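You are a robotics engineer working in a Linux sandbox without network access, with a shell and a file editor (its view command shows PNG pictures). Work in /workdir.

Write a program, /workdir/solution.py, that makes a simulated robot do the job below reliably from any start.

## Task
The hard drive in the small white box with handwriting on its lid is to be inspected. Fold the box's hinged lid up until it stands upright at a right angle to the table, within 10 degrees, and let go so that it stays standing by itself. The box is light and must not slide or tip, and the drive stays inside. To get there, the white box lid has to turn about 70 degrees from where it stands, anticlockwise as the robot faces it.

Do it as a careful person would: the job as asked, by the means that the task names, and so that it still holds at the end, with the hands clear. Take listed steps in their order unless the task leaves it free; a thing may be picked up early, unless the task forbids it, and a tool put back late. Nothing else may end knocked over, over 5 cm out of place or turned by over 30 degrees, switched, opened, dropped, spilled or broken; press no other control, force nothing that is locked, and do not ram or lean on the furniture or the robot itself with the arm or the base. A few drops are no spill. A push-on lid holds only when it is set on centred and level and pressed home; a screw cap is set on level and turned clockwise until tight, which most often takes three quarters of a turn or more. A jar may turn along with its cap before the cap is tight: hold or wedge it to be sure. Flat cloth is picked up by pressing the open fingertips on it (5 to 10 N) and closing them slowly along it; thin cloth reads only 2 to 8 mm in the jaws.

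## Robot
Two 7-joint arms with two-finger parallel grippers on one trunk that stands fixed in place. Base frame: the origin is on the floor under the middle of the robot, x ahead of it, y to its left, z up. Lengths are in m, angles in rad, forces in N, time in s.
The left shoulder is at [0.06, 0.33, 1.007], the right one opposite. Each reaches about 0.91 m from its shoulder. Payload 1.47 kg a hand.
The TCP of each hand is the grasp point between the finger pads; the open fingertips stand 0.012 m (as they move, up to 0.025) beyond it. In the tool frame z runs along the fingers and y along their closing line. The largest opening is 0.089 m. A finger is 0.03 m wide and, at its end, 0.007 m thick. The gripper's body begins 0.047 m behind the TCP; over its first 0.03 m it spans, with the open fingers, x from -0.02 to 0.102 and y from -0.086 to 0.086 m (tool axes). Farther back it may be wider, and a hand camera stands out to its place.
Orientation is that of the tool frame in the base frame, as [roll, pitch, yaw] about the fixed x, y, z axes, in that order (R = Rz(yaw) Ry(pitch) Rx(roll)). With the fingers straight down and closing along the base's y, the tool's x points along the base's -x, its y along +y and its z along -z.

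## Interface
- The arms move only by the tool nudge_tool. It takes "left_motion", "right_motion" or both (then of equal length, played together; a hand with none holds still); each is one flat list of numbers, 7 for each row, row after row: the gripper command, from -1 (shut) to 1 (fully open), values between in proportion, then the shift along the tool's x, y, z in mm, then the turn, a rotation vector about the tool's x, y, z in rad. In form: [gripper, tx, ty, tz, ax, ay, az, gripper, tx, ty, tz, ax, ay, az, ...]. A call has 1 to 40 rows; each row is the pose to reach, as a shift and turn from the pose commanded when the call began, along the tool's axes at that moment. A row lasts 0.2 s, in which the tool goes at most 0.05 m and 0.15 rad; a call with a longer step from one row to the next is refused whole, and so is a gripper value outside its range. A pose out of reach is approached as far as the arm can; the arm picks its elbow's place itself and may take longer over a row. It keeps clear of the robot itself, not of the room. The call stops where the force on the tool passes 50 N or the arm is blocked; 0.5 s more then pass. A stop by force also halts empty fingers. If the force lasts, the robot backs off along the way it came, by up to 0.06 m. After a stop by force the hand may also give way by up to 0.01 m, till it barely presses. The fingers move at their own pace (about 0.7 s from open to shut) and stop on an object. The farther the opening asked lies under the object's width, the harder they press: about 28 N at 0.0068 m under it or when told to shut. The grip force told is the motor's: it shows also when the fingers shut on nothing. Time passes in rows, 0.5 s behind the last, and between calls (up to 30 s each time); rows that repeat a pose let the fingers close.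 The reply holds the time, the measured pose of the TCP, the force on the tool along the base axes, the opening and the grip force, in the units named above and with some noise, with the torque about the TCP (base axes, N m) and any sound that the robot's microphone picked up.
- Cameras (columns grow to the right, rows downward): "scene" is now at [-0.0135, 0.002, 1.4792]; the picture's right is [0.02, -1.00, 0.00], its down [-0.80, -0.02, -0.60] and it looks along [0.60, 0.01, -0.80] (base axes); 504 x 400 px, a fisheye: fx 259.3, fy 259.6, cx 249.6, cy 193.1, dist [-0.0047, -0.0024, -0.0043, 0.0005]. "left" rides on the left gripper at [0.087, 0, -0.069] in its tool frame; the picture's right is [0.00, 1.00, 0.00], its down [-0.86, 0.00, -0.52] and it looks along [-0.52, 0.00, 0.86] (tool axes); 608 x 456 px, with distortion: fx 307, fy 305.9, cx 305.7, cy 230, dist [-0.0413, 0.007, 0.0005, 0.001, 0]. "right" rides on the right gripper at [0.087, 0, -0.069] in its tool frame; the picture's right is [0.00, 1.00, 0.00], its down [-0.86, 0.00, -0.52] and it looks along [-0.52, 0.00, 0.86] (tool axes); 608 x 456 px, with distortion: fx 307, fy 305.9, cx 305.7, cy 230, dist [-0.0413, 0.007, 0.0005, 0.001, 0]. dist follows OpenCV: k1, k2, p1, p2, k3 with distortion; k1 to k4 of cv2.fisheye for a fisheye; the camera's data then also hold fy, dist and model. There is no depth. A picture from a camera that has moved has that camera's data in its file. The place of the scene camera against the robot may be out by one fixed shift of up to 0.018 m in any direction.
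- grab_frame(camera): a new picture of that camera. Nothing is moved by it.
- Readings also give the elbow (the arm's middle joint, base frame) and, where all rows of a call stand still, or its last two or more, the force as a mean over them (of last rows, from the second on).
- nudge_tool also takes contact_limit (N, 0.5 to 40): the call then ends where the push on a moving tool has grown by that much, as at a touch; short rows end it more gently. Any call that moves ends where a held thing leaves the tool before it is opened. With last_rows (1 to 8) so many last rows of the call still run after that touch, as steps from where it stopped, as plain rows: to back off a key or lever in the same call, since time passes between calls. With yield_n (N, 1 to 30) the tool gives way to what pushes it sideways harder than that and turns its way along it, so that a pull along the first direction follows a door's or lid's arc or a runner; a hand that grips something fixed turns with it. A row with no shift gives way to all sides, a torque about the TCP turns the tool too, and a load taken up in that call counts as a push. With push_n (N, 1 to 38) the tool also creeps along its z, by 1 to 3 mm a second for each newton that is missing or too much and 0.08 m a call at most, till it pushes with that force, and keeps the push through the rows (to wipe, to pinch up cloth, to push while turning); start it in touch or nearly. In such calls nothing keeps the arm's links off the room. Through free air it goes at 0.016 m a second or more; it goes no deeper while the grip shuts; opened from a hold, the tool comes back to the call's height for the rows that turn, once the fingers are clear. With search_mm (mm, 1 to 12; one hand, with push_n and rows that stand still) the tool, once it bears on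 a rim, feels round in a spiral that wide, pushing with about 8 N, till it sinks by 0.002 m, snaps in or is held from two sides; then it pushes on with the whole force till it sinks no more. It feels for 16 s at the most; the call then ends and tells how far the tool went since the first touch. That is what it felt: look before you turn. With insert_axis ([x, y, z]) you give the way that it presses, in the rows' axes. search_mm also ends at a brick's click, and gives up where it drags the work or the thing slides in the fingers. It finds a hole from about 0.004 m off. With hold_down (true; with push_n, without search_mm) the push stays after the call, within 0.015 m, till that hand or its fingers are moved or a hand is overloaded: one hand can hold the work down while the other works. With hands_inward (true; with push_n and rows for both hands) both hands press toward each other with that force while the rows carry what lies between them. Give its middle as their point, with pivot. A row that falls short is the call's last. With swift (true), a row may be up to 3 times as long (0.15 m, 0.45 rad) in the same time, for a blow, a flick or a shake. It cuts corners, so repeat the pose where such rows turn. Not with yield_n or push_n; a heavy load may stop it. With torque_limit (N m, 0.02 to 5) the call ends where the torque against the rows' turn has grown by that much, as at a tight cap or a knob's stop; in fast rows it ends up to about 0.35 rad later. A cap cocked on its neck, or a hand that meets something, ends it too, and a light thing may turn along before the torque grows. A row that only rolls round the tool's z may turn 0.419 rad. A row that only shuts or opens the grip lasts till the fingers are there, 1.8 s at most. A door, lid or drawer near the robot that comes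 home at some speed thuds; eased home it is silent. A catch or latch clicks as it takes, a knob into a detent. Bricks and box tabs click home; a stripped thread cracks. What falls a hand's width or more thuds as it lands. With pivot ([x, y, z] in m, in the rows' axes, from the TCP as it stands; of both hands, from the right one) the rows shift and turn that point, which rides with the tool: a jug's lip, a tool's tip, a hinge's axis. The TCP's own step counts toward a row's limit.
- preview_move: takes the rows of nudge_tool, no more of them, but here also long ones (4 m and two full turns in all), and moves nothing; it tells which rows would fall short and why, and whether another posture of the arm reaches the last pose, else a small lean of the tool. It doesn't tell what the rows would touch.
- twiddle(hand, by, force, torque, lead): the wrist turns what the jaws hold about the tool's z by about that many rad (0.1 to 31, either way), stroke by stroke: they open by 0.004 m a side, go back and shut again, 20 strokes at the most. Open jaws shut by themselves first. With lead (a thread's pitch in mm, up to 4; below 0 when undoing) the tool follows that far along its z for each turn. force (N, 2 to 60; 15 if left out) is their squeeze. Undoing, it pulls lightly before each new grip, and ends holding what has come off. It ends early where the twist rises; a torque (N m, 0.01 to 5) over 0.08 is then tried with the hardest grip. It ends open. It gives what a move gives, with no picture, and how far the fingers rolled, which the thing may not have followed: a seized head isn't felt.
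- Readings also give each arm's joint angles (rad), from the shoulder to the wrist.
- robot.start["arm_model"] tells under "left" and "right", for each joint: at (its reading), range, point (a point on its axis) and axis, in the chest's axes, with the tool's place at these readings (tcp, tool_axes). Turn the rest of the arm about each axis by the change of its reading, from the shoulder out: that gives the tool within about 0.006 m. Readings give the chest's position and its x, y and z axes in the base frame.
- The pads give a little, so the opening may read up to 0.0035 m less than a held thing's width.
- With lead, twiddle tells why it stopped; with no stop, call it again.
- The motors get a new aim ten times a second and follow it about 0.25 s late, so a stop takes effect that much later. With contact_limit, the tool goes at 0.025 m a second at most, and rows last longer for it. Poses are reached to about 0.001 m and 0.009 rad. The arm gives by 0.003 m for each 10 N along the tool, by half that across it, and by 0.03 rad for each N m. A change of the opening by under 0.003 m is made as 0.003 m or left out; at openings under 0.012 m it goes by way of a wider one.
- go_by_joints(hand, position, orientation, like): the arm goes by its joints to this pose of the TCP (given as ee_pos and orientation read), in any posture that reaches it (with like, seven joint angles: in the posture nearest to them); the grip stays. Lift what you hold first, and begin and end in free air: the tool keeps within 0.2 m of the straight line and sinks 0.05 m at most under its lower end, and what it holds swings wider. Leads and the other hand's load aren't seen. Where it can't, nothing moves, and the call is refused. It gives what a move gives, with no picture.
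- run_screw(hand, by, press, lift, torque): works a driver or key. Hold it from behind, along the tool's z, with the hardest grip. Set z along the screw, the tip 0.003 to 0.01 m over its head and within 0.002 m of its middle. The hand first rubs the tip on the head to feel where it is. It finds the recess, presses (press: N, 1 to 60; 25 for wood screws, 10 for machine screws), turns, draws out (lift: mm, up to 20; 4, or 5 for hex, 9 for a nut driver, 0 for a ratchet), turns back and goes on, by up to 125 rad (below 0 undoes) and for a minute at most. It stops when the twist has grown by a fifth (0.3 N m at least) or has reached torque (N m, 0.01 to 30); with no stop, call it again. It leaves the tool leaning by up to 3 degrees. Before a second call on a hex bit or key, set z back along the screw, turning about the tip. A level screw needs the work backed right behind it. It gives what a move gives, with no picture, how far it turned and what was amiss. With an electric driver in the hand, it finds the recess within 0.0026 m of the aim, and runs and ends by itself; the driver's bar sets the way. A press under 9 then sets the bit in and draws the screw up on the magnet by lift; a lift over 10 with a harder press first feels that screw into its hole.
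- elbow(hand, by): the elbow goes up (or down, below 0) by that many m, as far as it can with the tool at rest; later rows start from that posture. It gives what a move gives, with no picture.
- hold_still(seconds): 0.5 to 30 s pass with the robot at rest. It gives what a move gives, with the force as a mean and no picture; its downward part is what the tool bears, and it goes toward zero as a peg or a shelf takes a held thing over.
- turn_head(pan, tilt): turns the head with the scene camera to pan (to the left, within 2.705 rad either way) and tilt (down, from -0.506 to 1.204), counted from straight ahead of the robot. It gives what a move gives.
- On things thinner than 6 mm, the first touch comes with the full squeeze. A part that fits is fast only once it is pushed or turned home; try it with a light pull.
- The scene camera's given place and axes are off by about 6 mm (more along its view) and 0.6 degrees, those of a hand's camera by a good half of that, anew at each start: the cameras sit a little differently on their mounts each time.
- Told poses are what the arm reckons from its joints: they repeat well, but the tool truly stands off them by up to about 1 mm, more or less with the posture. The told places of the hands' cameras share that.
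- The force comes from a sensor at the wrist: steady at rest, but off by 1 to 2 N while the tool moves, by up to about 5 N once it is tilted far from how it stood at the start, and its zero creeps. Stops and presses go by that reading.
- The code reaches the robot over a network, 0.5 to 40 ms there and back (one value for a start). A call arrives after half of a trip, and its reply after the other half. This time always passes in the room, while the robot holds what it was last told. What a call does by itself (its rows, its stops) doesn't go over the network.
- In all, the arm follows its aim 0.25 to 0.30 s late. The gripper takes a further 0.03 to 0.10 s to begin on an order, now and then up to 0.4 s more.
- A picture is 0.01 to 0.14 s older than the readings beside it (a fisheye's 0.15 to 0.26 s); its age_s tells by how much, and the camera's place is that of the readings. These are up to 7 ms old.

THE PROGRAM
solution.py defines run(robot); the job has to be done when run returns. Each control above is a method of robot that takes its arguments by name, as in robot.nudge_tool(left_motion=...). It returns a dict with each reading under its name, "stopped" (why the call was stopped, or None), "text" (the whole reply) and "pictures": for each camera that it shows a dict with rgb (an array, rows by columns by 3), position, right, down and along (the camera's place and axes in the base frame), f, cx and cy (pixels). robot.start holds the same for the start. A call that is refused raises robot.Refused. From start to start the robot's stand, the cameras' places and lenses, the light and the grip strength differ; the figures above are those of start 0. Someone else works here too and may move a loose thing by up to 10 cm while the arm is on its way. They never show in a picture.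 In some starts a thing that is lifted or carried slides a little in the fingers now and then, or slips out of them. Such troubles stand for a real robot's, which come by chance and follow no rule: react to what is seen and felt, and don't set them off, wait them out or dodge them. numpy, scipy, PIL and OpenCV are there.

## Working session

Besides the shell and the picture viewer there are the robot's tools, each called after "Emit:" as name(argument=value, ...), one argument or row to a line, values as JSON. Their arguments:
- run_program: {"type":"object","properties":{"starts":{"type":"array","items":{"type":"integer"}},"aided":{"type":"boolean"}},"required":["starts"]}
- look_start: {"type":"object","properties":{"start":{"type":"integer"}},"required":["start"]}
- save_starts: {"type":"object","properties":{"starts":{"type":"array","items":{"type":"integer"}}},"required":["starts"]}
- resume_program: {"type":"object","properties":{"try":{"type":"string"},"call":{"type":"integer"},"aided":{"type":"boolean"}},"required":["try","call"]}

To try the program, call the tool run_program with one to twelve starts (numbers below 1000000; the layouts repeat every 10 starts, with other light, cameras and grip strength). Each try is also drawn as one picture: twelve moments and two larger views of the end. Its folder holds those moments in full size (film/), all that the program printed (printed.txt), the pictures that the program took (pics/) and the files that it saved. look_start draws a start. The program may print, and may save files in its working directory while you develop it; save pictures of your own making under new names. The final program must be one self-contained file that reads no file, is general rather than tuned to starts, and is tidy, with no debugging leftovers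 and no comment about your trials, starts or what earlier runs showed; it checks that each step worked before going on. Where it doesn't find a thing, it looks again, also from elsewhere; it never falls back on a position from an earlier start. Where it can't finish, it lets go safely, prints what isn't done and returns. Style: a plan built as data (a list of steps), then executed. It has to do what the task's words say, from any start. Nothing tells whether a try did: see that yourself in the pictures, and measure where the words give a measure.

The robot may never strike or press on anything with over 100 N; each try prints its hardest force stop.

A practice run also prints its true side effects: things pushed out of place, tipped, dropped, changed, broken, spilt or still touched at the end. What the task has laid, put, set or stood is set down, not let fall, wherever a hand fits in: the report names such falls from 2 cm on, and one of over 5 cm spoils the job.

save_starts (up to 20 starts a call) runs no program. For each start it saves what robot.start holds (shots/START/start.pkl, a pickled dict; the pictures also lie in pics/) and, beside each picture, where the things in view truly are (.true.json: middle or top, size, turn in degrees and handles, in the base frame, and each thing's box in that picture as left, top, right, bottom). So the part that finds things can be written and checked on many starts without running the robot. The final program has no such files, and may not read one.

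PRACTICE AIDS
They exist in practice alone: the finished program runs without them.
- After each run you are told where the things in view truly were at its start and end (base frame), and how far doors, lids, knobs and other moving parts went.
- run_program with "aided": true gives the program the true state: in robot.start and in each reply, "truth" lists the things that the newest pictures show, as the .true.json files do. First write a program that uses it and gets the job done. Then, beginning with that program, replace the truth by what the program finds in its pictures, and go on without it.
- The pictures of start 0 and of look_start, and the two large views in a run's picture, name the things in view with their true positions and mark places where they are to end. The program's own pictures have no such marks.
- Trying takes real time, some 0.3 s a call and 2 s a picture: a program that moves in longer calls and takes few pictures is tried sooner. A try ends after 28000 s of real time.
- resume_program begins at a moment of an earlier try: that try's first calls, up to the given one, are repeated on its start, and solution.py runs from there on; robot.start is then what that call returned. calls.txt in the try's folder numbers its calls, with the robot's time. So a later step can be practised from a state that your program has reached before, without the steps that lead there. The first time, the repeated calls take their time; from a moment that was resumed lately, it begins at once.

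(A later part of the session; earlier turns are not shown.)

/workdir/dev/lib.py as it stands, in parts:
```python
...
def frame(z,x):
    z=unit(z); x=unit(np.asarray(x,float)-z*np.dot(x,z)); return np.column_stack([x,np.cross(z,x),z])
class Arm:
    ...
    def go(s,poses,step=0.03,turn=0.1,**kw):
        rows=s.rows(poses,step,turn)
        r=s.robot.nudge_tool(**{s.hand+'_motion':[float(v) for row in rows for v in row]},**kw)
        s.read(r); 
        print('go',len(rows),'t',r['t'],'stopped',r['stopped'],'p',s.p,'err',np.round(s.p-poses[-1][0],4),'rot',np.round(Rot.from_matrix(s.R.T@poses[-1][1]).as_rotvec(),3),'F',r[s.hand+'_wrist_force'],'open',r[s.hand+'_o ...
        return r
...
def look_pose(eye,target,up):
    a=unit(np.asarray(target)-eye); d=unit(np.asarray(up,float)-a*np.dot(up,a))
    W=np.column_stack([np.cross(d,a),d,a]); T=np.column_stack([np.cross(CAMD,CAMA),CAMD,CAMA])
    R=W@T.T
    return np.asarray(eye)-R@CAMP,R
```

Emit:
run_program(
  starts=[0],
  aided=true,
)

```text
start 0: the program ran to its end; ended at 14 s after 16 calls; force stops 0; side effects: none; picture: runs/003_start0/film.png
truly, at the start (base frame, m): white box lid middle [0.685, 0.054, 0.855], turned to 20.0 degrees (shut 0.0, open 170.0); curtain ring middle [0.64, 0.225, 0.76], turned -90.0 degrees; curtain ring middle [0.64, 0.178, 0.76], turned -90.0 degrees; curtain ring middle [0.69, 0.225, 0.76], turned -90.0 degrees; curtain ring middle [0.69, 0.178, 0.76], turned -90.0 degrees
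truly, at the end (base frame, m): white box lid middle [0.685, 0.054, 0.855], turned to 20.0 degrees (shut 0.0, open 170.0); white mailing box middle [0.685, 0.05, 0.792], turned -178.0 degrees; hard drive middle [0.685, 0.05, 0.772], turned -90.0 degrees; catalog middle [0.585, -0.19, 0.757], turned -96.0 degrees; cream tube middle [0.77, -0.17, 0.77], turned -165.0 degrees; cream tube middle [0.77, -0.25, 0.77], turned -170.0 degrees; curtain ring middle [0.64, 0.178, 0.76], turned -90.0 degrees; curtain ring middle [0.69, 0.178, 0.76], turned -90.0 degrees; tackle box lid latch middle [0.922, 0.036, 0.979], turned to 0.0 degrees (shut 0.0, open 90.0); curtain ring middle [0.74, 0.178, 0.76], turned -90.0 degrees; cream tube middle [0.712, -0.335, 0.77], turned -152.0 degrees; curtain ring middle [0.64, 0.225, 0.76], turned -90.0 degrees; pin box middle [0.835, 0.145, 0.772], turned -100.0 degrees; tackle box front door middle [0.938, 0.04, 0.846], turned to 0.0 degrees (shut 0.0, open 92.0); curtain ring middle [0.69, 0.225, 0.76], turned -90.0 degrees; curtain ring middle [0.74, 0.225, 0.76], turned -90.0 degrees
truly, parts that move: white box lid turns from 0 (shut) to 170 (open) degrees: 20 at the start, 20 to 20 on the way, 20 at the end; tackle box lid latch turns from 0 (shut) to 90 (open) degrees: 0 at the start, 0 to 0 on the way, 0 at the end; tackle box front door turns from 0 (shut) to 92 (open) degrees: 0 at the start, 0 to 0 on the way, 0 at the end; tackle box handle turns from 0 (shut) to 90 (open) degrees: -0 at the start, -0 to -0 on the way, -0 at the end
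 p [ 0.5718 -0.0297  0.9554] err [-0.0006  0.0008  0.0005] rot [-0.002 -0.003 -0.004] F [-0.3, 0.0, 0.0] open 0.0889 []
t: 12.5
left_ee_pos: [0.3499, 0.3504, 1.15]
left_orientation: [3.14, 0.0, -3.141]
left_wrist_force: [0.2, 0.1, -0.1]
left_moment: [-0.01, 0.02, 0.0]
left_opening: 0.0889
left_grasp_force: 0.0
left_joint angles: [0.902, -0.757, -0.541, 2.012, -0.372, 1.794, -2.738]
left_elbow: [-0.0229, 0.4791, 1.2509]
right_ee_pos: [0.5718, -0.0297, 0.9554]
right_orientation: [-3.142, 0.485, -2.503]
right_wrist_force: [-0.3, 0.0, 0.0]
right_moment: [0.0, -0.05, -0.02]
right_opening: 0.0889
right_grasp_force: 0.0
right_joint angles: [-0.415, 0.253, 0.963, 2.082, -0.316, 0.447, -3.046]
right_elbow: [0.1711, -0.3319, 1.2831]
right joints allow a turn about the tool's z of: [6.283, -0.524]
chest position: [0.0001, -0.0, 1.007]
chest axes: [[1.0, 0.0, 0.0], [0.0, 1.0, 0.0], [0.0, 0.0, 1.0]]
head pan, tilt: [0.021, 0.923]
dict_keys(['stopped', 'text', 'taken', 'truth', 'pictures']) taken
[ 0.66721491 -0.10606583  0.94523909] [[-0.09222002 -0.99388373  0.06075022]
 [-0.82998019  0.11043153  0.54675201]
 [-0.55011667  0.         -0.83508781]]
right hand would fall short: row 5, 6, 7, 8, 9 (row 5: joint 7 at its end (1 is at the shoulder); short by 0.01 m and 0.07 rad; another posture of the arm reaches the last pose)
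go 9 t 14.2 stopped None p [ 0.6173 -0.0677  0.9501] err [-0.0499  0.0384  0.0049] rot [-0.223 -0.048 -0.374] F [0.2, 0.1, -0.3] open 0.0889 []
t: 14.2
left_ee_pos: [0.3501, 0.3501, 1.1499]
left_orientation: [-3.141, 0.0, 3.14]
left_wrist_force: [0.1, 0.1, 0.0]
left_moment: [0.0, 0.0, 0.0]
left_opening: 0.0889
left_grasp_force: 0.2
left_joint angles: [0.904, -0.757, -0.543, 2.012, -0.372, 1.794, -2.738]
left_elbow: [-0.0229, 0.4791, 1.2509]
right_ee_pos: [0.6173, -0.0677, 0.9501]
right_orientation: [3.131, 0.532, -2.122]
right_wrist_force: [0.2, 0.1, -0.3]
right_moment: [0.0, 0.01, 0.01]
right_opening: 0.0889
right_grasp_force: 0.0
right_joint angles: [-0.745, 1.573, 1.866, 1.84, -1.524, 1.325, -3.06]
right_elbow: [0.3091, -0.4921, 1.0219]
right hand out of reach, approached as far as the arm can: row 5 (row 5: joint 7 at its end (1 is at the shoulder); short by 0.01 m and 0.07 rad)
right joints allow a turn about the tool's z of: [6.109, 0.0]
chest position: [0.0002, -0.0001, 1.007]
chest axes: [[1.0, -0.0002, 0.0], [0.0002, 1.0, 0.0], [0.0, 0.0, 1.0]]
head pan, tilt: [0.021, 0.923]
dict_keys(['stopped', 'text', 'taken', 'truth', 'pictures']) taken
```

```bash
cd /workdir; ls -R runs/003_start0; head -c 2500 runs/003_start0/printed.txt; python3 -c "
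import pickle,cv2,numpy as np
L=pickle.load(open('runs/003_start0/log.pkl','rb'))
for t in L[0]['truth']: print(t)
ims=[g['pictures']['right']['rgb'][:,:,::-1] for g in L]; ims.append(ims[0]*0)
cv2.imwrite('dev/v.png',np.vstack([np.hstack(ims[:3]),np.hstack(ims[3:])]))
"
```

```text
runs/003_start0:
calls.txt
film
film.png
log.pkl
pics
printed.txt
solution.py

runs/003_start0/film:
00_0s.png
01_0s.png
02_5s.png
03_5s.png
04_5s.png
05_5s.png
06_12s.png
07_12s.png
08_12s.png
09_12s.png
10_14s.png
11_14s.png

runs/003_start0/pics:
000_left.json
000_left.png
000_right.json
000_right.png
000_scene.json
000_scene.png
005_right.json
005_right.png
008_right.json
008_right.png
011_right.json
011_right.png
015_right.json
015_right.png
018_right.json
018_right.png
[{'name': 'white box lid', 'centre': [0.685, 0.054, 0.855], 'handles': [[0.687, -0.009, 0.878]], 'moves': 'turns', 'axis': [-1.0, -0.03, 0.0], 'pivot': [0.683, 0.117, 0.831], 'now': 20.0, 'shut_open': [0.0, 170.0]}, {'name': 'curtain ring', 'centre': [0.64, 0.225, 0.76], 'size': [0.046, 0.04, 0.01], 'yaw': -90.0, 'tilt': 0, 'foot_top_z': [0.755, 0.765]}, {'name': 'curtain ring', 'centre': [0.64, 0.178, 0.76], 'size': [0.046, 0.04, 0.01], 'yaw': -90.0, 'tilt': 0, 'foot_top_z': [0.755, 0.765]}, {'name': 'curtain ring', 'centre': [0.69, 0.225, 0.76], 'size': [0.046, 0.04, 0.01], 'yaw': -90.0, 'tilt': 0, 'foot_top_z': [0.755, 0.765]}, {'name': 'curtain ring', 'centre': [0.69, 0.178, 0.76], 'size': [0.046, 0.04, 0.01], 'yaw': -90.0, 'tilt': 0, 'foot_top_z': [0.755, 0.765]}]
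go 5 t 1.6 stopped None p [0.3497 0.3508 1.15  ] err [-0.0003  0.0008  0.    ] rot [-0.001  0.002 -0.002] F [-0.4, 0.2, 0.1] open 0.0889 []
[0.61040317 0.054      1.03403311] [[-0.99973972  0.         -0.02281435]
 [ 0.          1.          0.        ]
 [ 0.02281435  0.         -0.99973972]]
right hand would fall short: row 11 (row 11: the arm is stretched; short by 0.016 m and 0.0 rad; no clear posture reaches the last pose from here; it does with the tool turned by [0.192, -0.192, 0.0] rad about the base axes)
go 11 t 5.4 stopped None p [0.5987 0.0451 1.0382] err [-0.0117 -0.0089  0.0042] rot [0.004 0.004 0.001] F [0.1, 0.1, -0.2] open 0.0889 []
t: 5.4
left_ee_pos: [0.35, 0.3504, 1.15]
left_orientation: [-3.141, 0.0, -3.141]
left_wrist_force: [0.1, -0.2, 0.0]
left_moment: [0.04, 0.0, 0.0]
left_opening: 0.0889
left_grasp_force: 0.0
left_joint angles: [0.902, -0.757, -0.541, 2.012, -0.372, 1.794, -2.738]
left_elbow: [-0.0229, 0.4791, 1.2509]
right_ee_pos: [0.5987, 0.0451, 1.0382]
right_orientation: [3.138, -0.019, -3.141]
right_wrist_force: [0.1, 0.1, -0.2]
right_moment: [-0.01, 0.01, 0.01]
right_opening: 0.0889
right_grasp_force: 0.0
right_joint angles: [0.627, 1.03, -0.199, 0.253, 0.192, 1.878, -2.562]
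right_elbow: [0.2909, -0.1749, 1.1141]
right hand out of reach, approached as far as the arm can: row 11 (row 11: the arm is stretched; short by 0.016 m and 0.0 rad)
right joints allow a turn about the tool's z of: [5.76, -0.524]
chest position: [0.0001, -0.0, 1.007]
chest axes: [[1.0, 0.0, -0.0001], [0.0, 1.0, 0.0], [0.0001, 0.0, 1.0]]
head pan, tilt: [0.021, 0.923]
dict_keys(['stopped', 'text', 'taken', 'truth', 'pictures']) taken
[0.72394128 0.054      1.03101165] [[-0.85669807  0.       {'name': 'white box lid', 'centre': [0.685, 0.054, 0.855], 'handles': [[0.687, -0.009, 0.878]], 'moves': 'turns', 'axis': [-1.0, -0.03, 0.0], 'pivot': [0.683, 0.117, 0.831], 'now': 20.0, 'shut_open': [0.0, 170.0]}
{'name': 'white mailing box', 'centre': [0.685, 0.05, 0.792], 'size': [0.205, 0.135, 0.075], 'yaw': -178.0, 'tilt': 0, 'foot_top_z': [0.755, 0.83]}
{'name': 'hard drive', 'centre': [0.685, 0.05, 0.772], 'size': [0.101, 0.147, 0.026], 'yaw': -90.0, 'tilt': 0, 'foot_top_z': [0.759, 0.785]}
{'name': 'curtain ring', 'centre': [0.64, 0.178, 0.76], 'size': [0.046, 0.04, 0.01], 'yaw': -90.0, 'tilt': 0, 'foot_top_z': [0.755, 0.765]}
{'name': 'curtain ring', 'centre': [0.69, 0.178, 0.76], 'size': [0.046, 0.04, 0.01], 'yaw': -90.0, 'tilt': 0, 'foot_top_z': [0.755, 0.765]}
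{'name': 'tackle box lid latch', 'centre': [0.922, 0.036, 0.979], 'handles': [[0.919, 0.036, 1.007]], 'moves': 'turns', 'axis': [0.12, -0.99, 0.0], 'pivot': [0.927, 0.037, 0.96], 'now': 0.0, 'shut_open': [0.0, 90.0]}
{'name': 'curtain ring', 'centre': [0.64, 0.225, 0.76], 'size': [0.046, 0.04, 0.01], 'yaw': -90.0, 'tilt': 0, 'foot_top_z': [0.755, 0.765]}
{'name': 'curtain ring', 'centre': [0.74, 0.178, 0.76], 'size': [0.046, 0.04, 0.01], 'yaw': -90.0, 'tilt': 0, 'foot_top_z': [0.755, 0.765]}
{'name': 'curtain ring', 'centre': [0.69, 0.225, 0.76], 'size': [0.046, 0.04, 0.01], 'yaw': -90.0, 'tilt': 0, 'foot_top_z': [0.755, 0.765]}
{'name': 'curtain ring', 'centre': [0.74, 0.225, 0.76], 'size': [0.046, 0.04, 0.01], 'yaw': -90.0, 'tilt': 0, 'foot_top_z': [0.755, 0.765]}
{'name': 'catalog', 'centre': [0.585, -0.19, 0.757], 'size': [0.25, 0.2, 0.004], 'yaw': -96.0, 'tilt': 0, 'foot_top_z': [0.755, 0.759]}
{'name': 'pin box', 'centre': [0.835, 0.145, 0.772], 'size': [0.095, 0.05, 0.035], 'yaw': -100.0, 'tilt': 0, 'foot_top_z': [0.755, 0.79]}
{'name': 'cream tube', 'centre': [0.77, -0.17, 0.77], 'size': [0.149, 0.046, 0.031], 'yaw': -165.0, 'tilt': 0, 'foot_top_z': [0.755, 0.786]}
{'name': 'tackle box front door', 'centre': [0.938, 0.04, 0.846], 'handles': [[0.937, 0.038, 0.94]], 'moves': 'turns', 'axis': [0.12, -0.99, 0.0], 'pivot': [0.94, 0.038, 0.771], 'now': 0.0, 'shut_open': [0.0, 92.0]}
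{'name': 'tackle box handle', 'centre': [1.016, 0.047, 1.054], 'handles': [[1.005, 0.046, 1.054]], 'moves': 'turns', 'axis': [-0.12, 0.99, 0.0], 'pivot': [1.053, 0.052, 1.054], 'now': -0.0, 'shut_open': [0.0, 90.0]}
{'name': 'marker', 'centre': [0.9, 0.185, 0.764], 'size': [0.14, 0.019, 0.018], 'yaw': 86.0, 'tilt': 1, 'foot_top_z': [0.754, 0.773]}
```

View /workdir/dev/v.png

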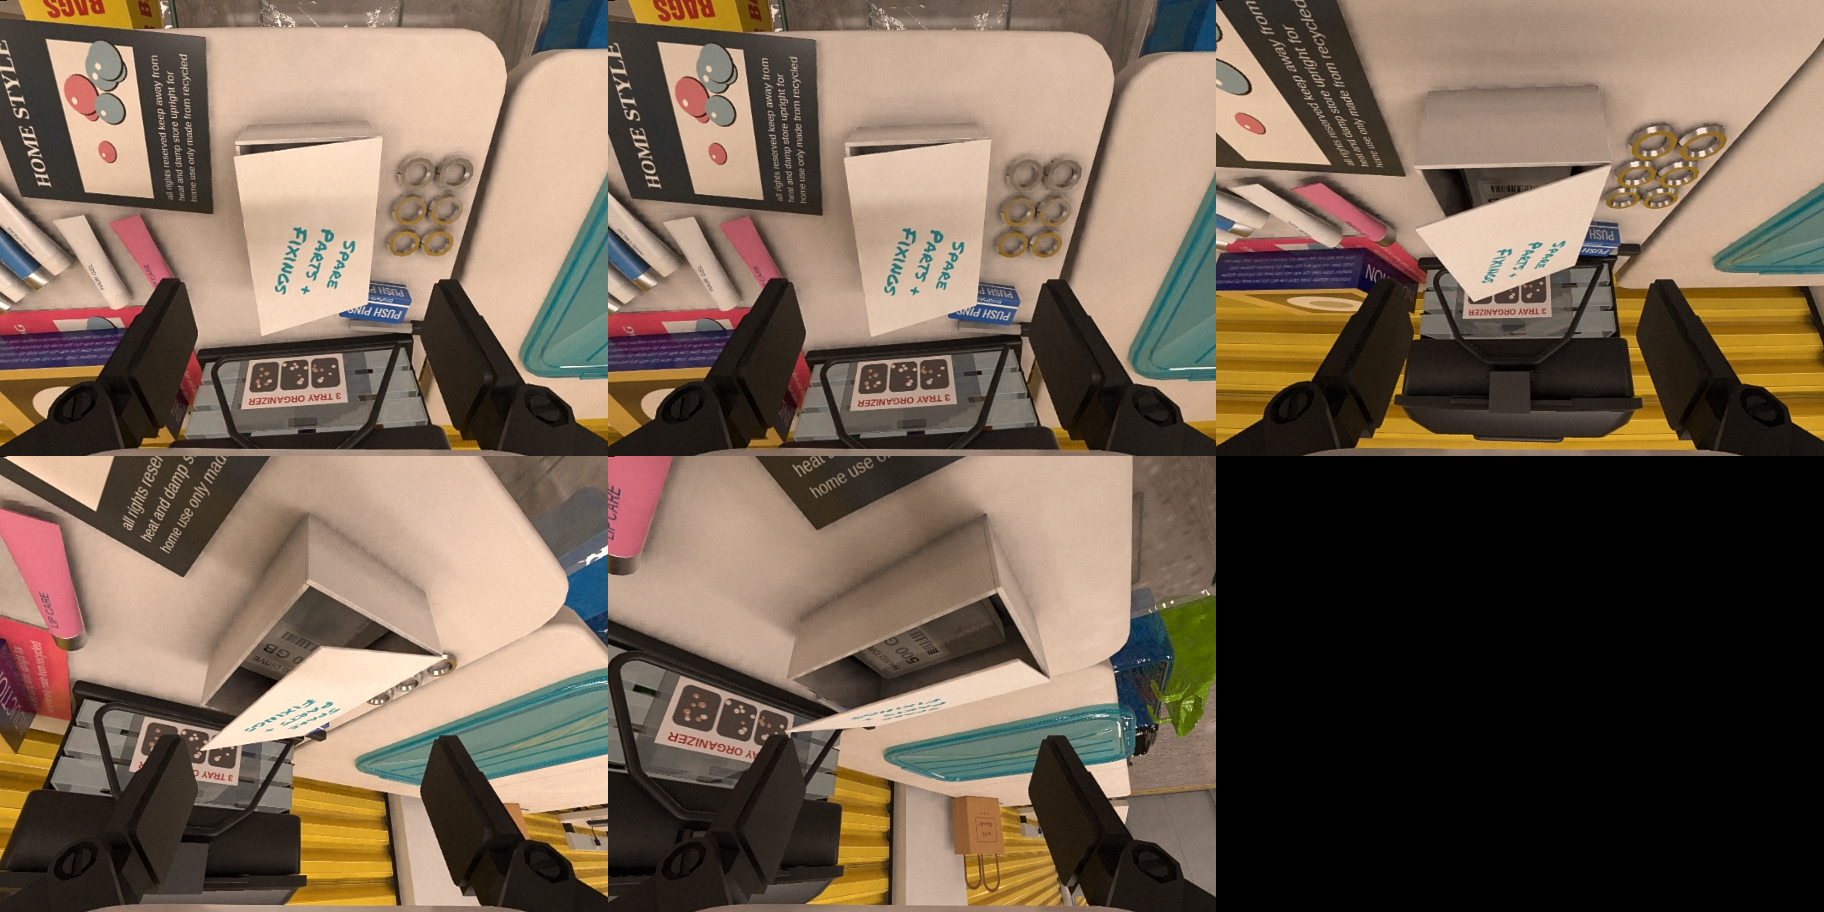

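View /workdir/runs/003_start0/film.png

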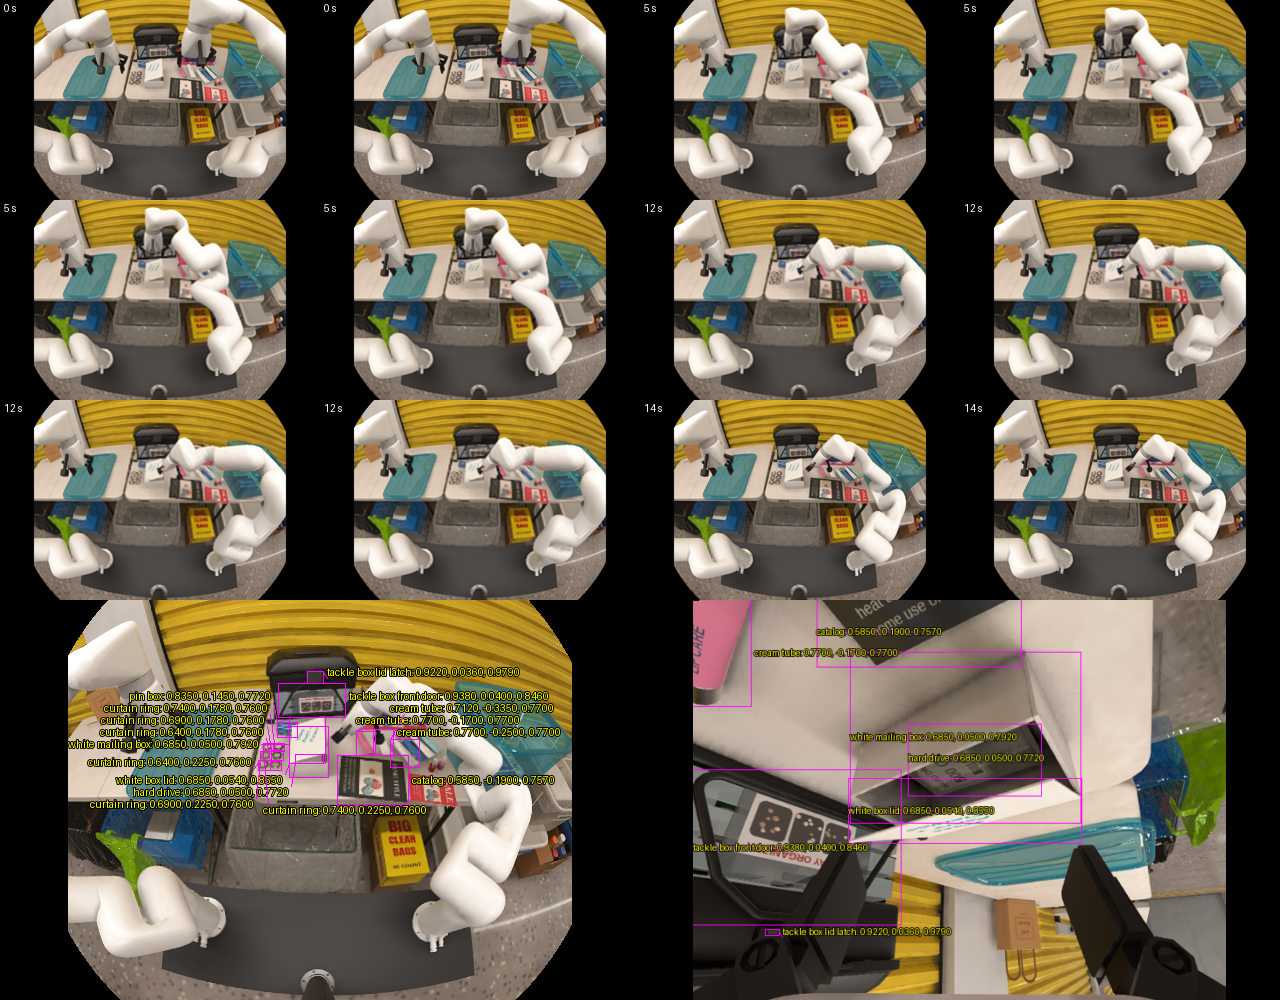

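```bash
cd /workdir; cat dev/lib.py > solution.py; cat >> solution.py <<'EOF'
def run(robot):
    def tr(r,n): 
        x=[t for t in r['truth'] if t['name']==n]
        return x[0] if x else None
    lid=tr(robot.start,'white box lid')
    P=np.array(lid['pivot']); psi=np.radians(2.0)
    u=np.array([np.cos(psi),np.sin(psi),0]); v=np.array([np.sin(psi),-np.cos(psi),0]); w=np.array([0,0,1.])
    log=[]
    A=Arm(robot,'right'); L=Arm(robot,'left')
    def snap(tag,cams=('right',)):
        for c in cams:
            g=robot.grab_frame(camera=c); g['tag']=tag; log.append(g)
            l=tr(g,'white box lid'); b=tr(g,'white mailing box')
            print(tag,c,l and (l['now'],l['pivot']),b and (b['centre'],b['yaw'],b['tilt']))
    OP=0.04; G=2*OP/0.089-1; a=np.radians(40)
    def pose(th,gap,back=0):
        th=np.radians(th); r=np.cos(th)*v+np.sin(th)*w; n=-np.sin(th)*v+np.cos(th)*w
        z=np.cos(a)*u-np.sin(a)*r; x=-np.sin(a)*u-np.cos(a)*r
        p=P+(-0.1025+0.015)*u+0.115*r+(OP/2-gap)*n-back*z
        return p,frame(z,x),G
    c=P+0.067*v
    pl,Rl=look_pose(np.array([0.36,0.24,1.15]),np.array([0.76,0.02,0.8]),[1,0,0])
    L.go([(pl,Rl,1.0)])
    p,R=look_pose(np.array([0.36,-0.15,1.15]),np.array([0.76,0.0,0.8]),[1,0,0])
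    A.go([(p,R,1.0)])
    snap('survey',('left','right'))
    p,R=look_pose(c+[-0.27,-0.06,0.15],c+[0,0,0.02],[1,0,0])
    A.go([(p,R,1.0)])
    snap('near')
    p,R,g=pose(20,0.012,0.08)
    r=A.go([(p+[0,0,0.04],R,g),(p,R,g)]); print(r['text'])
    snap('pre',('left','right'))
    r=A.go([pose(20,0.012,0.0)],step=0.01,contact_limit=5); print(r['text'])
    snap('in',('left','right'))
    for t0,t1 in ((20,40),(40,65),(65,90)):
        r=A.go([pose(t,0.0 if t>20 else 0.012) for t in np.arange(t0,t1+0.1,2.5)])
        r=robot.hold_still(seconds=0.5); print(r['right_wrist_force'],r['right_moment'],r['right_joint angles'])
        snap('arc%d'%t1,('left','right'))
    r=A.go([pose(90,0.02)],step=0.005)
    snap('rel',('left','right'))
    r=A.go([pose(90,0.02,0.09)],step=0.015)
    snap('out',('left','right'))
    robot.hold_still(seconds=10)
    p,R=look_pose(c+[-0.27,-0.06,0.15],c+[0,0,0.02],[1,0,0])
    A.go([(p,R,1.0)])
    snap('end',('left','right'))
    pickle.dump(log,open('log.pkl','wb'))
EOF
cat > dev/sheet.py <<'EOF'
import sys,pickle,cv2,numpy as np
L=pickle.load(open(sys.argv[1],'rb')); sc=float(sys.argv[2]) if len(sys.argv)>2 else 0.75; n=int(sys.argv[3]) if len(sys.argv)>3 else 4
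ims=[]
for g in L:
    for c,p in g['pictures'].items():
        im=cv2.resize(p['rgb'][:,:,::-1],(int(608*sc),int(456*sc)),interpolation=cv2.INTER_AREA).copy(); cv2.putText(im,g.get('tag','')+' '+c,(5,20),0,0.6,(0,255,0),2); ims.append(im)
while len(ims)%n: ims.append(ims[0]*0)
cv2.imwrite('dev/v.png',np.vstack([np.hstack(ims[i:i+n]) for i in range(0,len(ims),n)]))
EOF
```

```text
(no output)
```

Emit:
run_program(
  starts=[0],
  aided=true,
)

```text
start 0: the program ran to its end; ended at 44 s after 34 calls; force stops 0; side effects: none; picture: runs/004_start0/film.png
truly, at the start (base frame, m): white box lid middle [0.685, 0.054, 0.855], turned to 20.0 degrees (shut 0.0, open 170.0); curtain ring middle [0.64, 0.225, 0.76], turned -90.0 degrees; curtain ring middle [0.64, 0.178, 0.76], turned -90.0 degrees; curtain ring middle [0.69, 0.225, 0.76], turned -90.0 degrees; curtain ring middle [0.69, 0.178, 0.76], turned -90.0 degrees
truly, at the end (base frame, m): white box lid middle [0.683, 0.12, 0.898], turned to 91.5 degrees (shut 0.0, open 170.0); white mailing box middle [0.685, 0.05, 0.792], turned -178.0 degrees; hard drive middle [0.685, 0.05, 0.772], turned -90.0 degrees; catalog middle [0.585, -0.19, 0.757], turned -96.0 degrees; curtain ring middle [0.64, 0.178, 0.76], turned -90.0 degrees; curtain ring middle [0.69, 0.178, 0.76], turned -90.0 degrees; curtain ring middle [0.64, 0.225, 0.76], turned -90.0 degrees; curtain ring middle [0.74, 0.178, 0.76], turned -90.0 degrees; curtain ring middle [0.69, 0.225, 0.76], turned -90.0 degrees; cream tube middle [0.77, -0.17, 0.77], turned -165.0 degrees; curtain ring middle [0.74, 0.225, 0.76], turned -90.0 degrees; pin box middle [0.835, 0.145, 0.772], turned -100.0 degrees; tackle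 box lid latch middle [0.922, 0.036, 0.979], turned to 0.0 degrees (shut 0.0, open 90.0); cream tube middle [0.77, -0.25, 0.77], turned -170.0 degrees; cream tube middle [0.712, -0.335, 0.77], turned -152.0 degrees; tackle box front door middle [0.938, 0.04, 0.846], turned to 0.0 degrees (shut 0.0, open 92.0)
truly, parts that move: white box lid turns from 0 (shut) to 170 (open) degrees: 20 at the start, 20 to 91.5 on the way, 91.5 at the end; tackle box lid latch turns from 0 (shut) to 90 (open) degrees: 0 at the start, 0 to 0 on the way, 0 at the end; tackle box front door turns from 0 (shut) to 92 (open) degrees: 0 at the start, 0 to 0 on the way, 0 at the end
0.04
right_grasp_force: 0.1
right_joint angles: [-0.185, 0.976, 0.775, 2.211, -0.201, -1.052, -2.433]
right_elbow: [0.3259, -0.342, 1.14]
right joints allow a turn about the tool's z of: [6.283, -3.142]
chest position: [0.0, -0.0, 1.007]
chest axes: [[1.0, 0.0, 0.0001], [0.0, 1.0, 0.0], [-0.0001, 0.0, 1.0]]
head pan, tilt: [0.021, 0.923]
in left (20.0, [0.683, 0.117, 0.831]) ([0.685, 0.05, 0.792], -178.0, 0)
in right (20.0, [0.683, 0.117, 0.831]) ([0.685, 0.05, 0.792], -178.0, 0)
go 9 t 16.2 stopped None p [0.5988 0.0378 0.9203] err [ 0.0006 -0.001   0.0001] rot [0.003 0.    0.003] F [-0.7, -0.1, -0.7] open 0.04 []
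[-1.0, 0.2, -0.9] [0.06, -0.19, -0.13] [0.065, 0.621, 0.679, 2.206, 0.26, -0.775, -2.663]
arc40 left (42.1, [0.683, 0.117, 0.831]) ([0.685, 0.05, 0.792], -178.0, 0)
arc40 right (42.1, [0.683, 0.117, 0.831]) ([0.685, 0.05, 0.792], -178.0, 0)
go 11 t 20.8 stopped None p [0.5974 0.0834 0.9429] err [ 0.0008 -0.0001 -0.0008] rot [-0.002  0.    -0.004] F [-1.2, 0.1, -0.6] open 0.04 []
[-1.0, 0.0, -0.9] [0.04, -0.22, -0.06] [1.396, 0.583, -0.627, 1.93, 1.051, -0.194, -3.081]
arc65 left (68.2, [0.683, 0.117, 0.831]) ([0.685, 0.05, 0.792], -178.0, 0)
arc65 right (68.2, [0.683, 0.117, 0.831]) ([0.685, 0.05, 0.792], -178.0, 0)
go 11 t 25.5 stopped None p [0.5935 0.135  0.9469] err [-0.0014  0.0011  0.0009] rot [-0.003 -0.006  0.002] F [-1.0, -0.6, -1.0] open 0.04 []
[-1.1, -0.7, -0.8] [0.03, -0.25, 0.02] [1.765, 1.047, -1.236, 1.691, 0.607, 0.403, -2.583]
arc90 left (91.5, [0.683, 0.117, 0.831]) ([0.685, 0.05, 0.792], -178.0, 0)
arc90 right (91.5, [0.683, 0.117, 0.831]) ([0.685, 0.05, 0.792], -178.0, 0)
go 5 t 28.2 stopped None p [0.596  0.1141 0.9452] err [ 0.0004  0.0002 -0.0008] rot [-0.003  0.003  0.002] F [-1.5, -0.5, -0.9] open 0.04 []
rel left (91.5, [0.683, 0.117, 0.831]) ([0.685, 0.05, 0.792], -178.0, 0)
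rel right (91.5, [0.683, 0.117, 0.831]) ([0.685, 0.05, 0.792], -178.0, 0)
go 7 t 30.3 stopped None p [0.5265 0.1111 1.0044] err [-0.0002 -0.0004  0.0005] rot [ 0.005 -0.002  0.001] F [-1.3, -0.4, -0.7] open 0.04 []
out left (91.5, [0.683, 0.117, 0.831]) ([0.685, 0.05, 0.792], -178.0, 0)
out right (91.5, [0.683, 0.117, 0.831]) ([0.685, 0.05, 0.792], -178.0, 0)
go 6 t 43.4 stopped None p [ 0.5255 -0.0031  0.968 ] err [ 0.      0.0009 -0.    ] rot [-0.001  0.002  0.001] F [-0.5, -0.1, -0.2] open 0.0889 []
end left (91.5, [0.683, 0.117, 0.831]) ([0.685, 0.05, 0.792], -178.0, 0)
end right (91.5, [0.683, 0.117, 0.831]) ([0.685, 0.05, 0.792], -178.0, 0)
```

```bash
cd /workdir; grep -E "^go|joint angles|reach" runs/004_start0/printed.txt | grep -v left_; python3 dev/sheet.py runs/004_start0/log.pkl 0.75 4
```

```text
go 7 t 2.0 stopped None p [0.4597 0.2143 1.1091] err [-0.0006 -0.0003 -0.0006] rot [ 0.004 -0.004 -0.004] F [-0.3, -0.2, 0.1] open 0.0889 []
go 5 t 3.6 stopped None p [ 0.4618 -0.1327  1.1099] err [-0.0004  0.0002 -0.0001] rot [-0.001 -0.005  0.003] F [-0.5, -0.1, 0.0] open 0.0889 []
go 7 t 5.6 stopped None p [ 0.5273 -0.0038  0.9693] err [0.0018 0.0002 0.0013] rot [ 0.001  0.    -0.005] F [-0.5, 0.1, -0.3] open 0.0889 []
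go 11 t 9.8 stopped None p [ 0.5388 -0.0419  0.8947] err [-0.0009 -0.0002 -0.0007] rot [0.002 0.003 0.007] F [-1.0, 0.4, -1.1] open 0.04 []
right_joint angles: [-0.314, 0.829, 0.792, 2.506, -0.241, -1.187, -2.405]
go 9 t 13.7 stopped None p [0.5996 0.0085 0.878 ] err [ 0.0004 -0.0002  0.0002] rot [ 0.     0.    -0.005] F [-1.4, 0.6, -1.3] open 0.04 []
right_joint angles: [-0.185, 0.976, 0.775, 2.211, -0.201, -1.052, -2.433]
go 9 t 16.2 stopped None p [0.5988 0.0378 0.9203] err [ 0.0006 -0.001   0.0001] rot [0.003 0.    0.003] F [-0.7, -0.1, -0.7] open 0.04 []
go 11 t 20.8 stopped None p [0.5974 0.0834 0.9429] err [ 0.0008 -0.0001 -0.0008] rot [-0.002  0.    -0.004] F [-1.2, 0.1, -0.6] open 0.04 []
go 11 t 25.5 stopped None p [0.5935 0.135  0.9469] err [-0.0014  0.0011  0.0009] rot [-0.003 -0.006  0.002] F [-1.0, -0.6, -1.0] open 0.04 []
go 5 t 28.2 stopped None p [0.596  0.1141 0.9452] err [ 0.0004  0.0002 -0.0008] rot [-0.003  0.003  0.002] F [-1.5, -0.5, -0.9] open 0.04 []
go 7 t 30.3 stopped None p [0.5265 0.1111 1.0044] err [-0.0002 -0.0004  0.0005] rot [ 0.005 -0.002  0.001] F [-1.3, -0.4, -0.7] open 0.04 []
go 6 t 43.4 stopped None p [ 0.5255 -0.0031  0.968 ] err [ 0.      0.0009 -0.    ] rot [-0.001  0.002  0.001] F [-0.5, -0.1, -0.2] open 0.0889 []
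```

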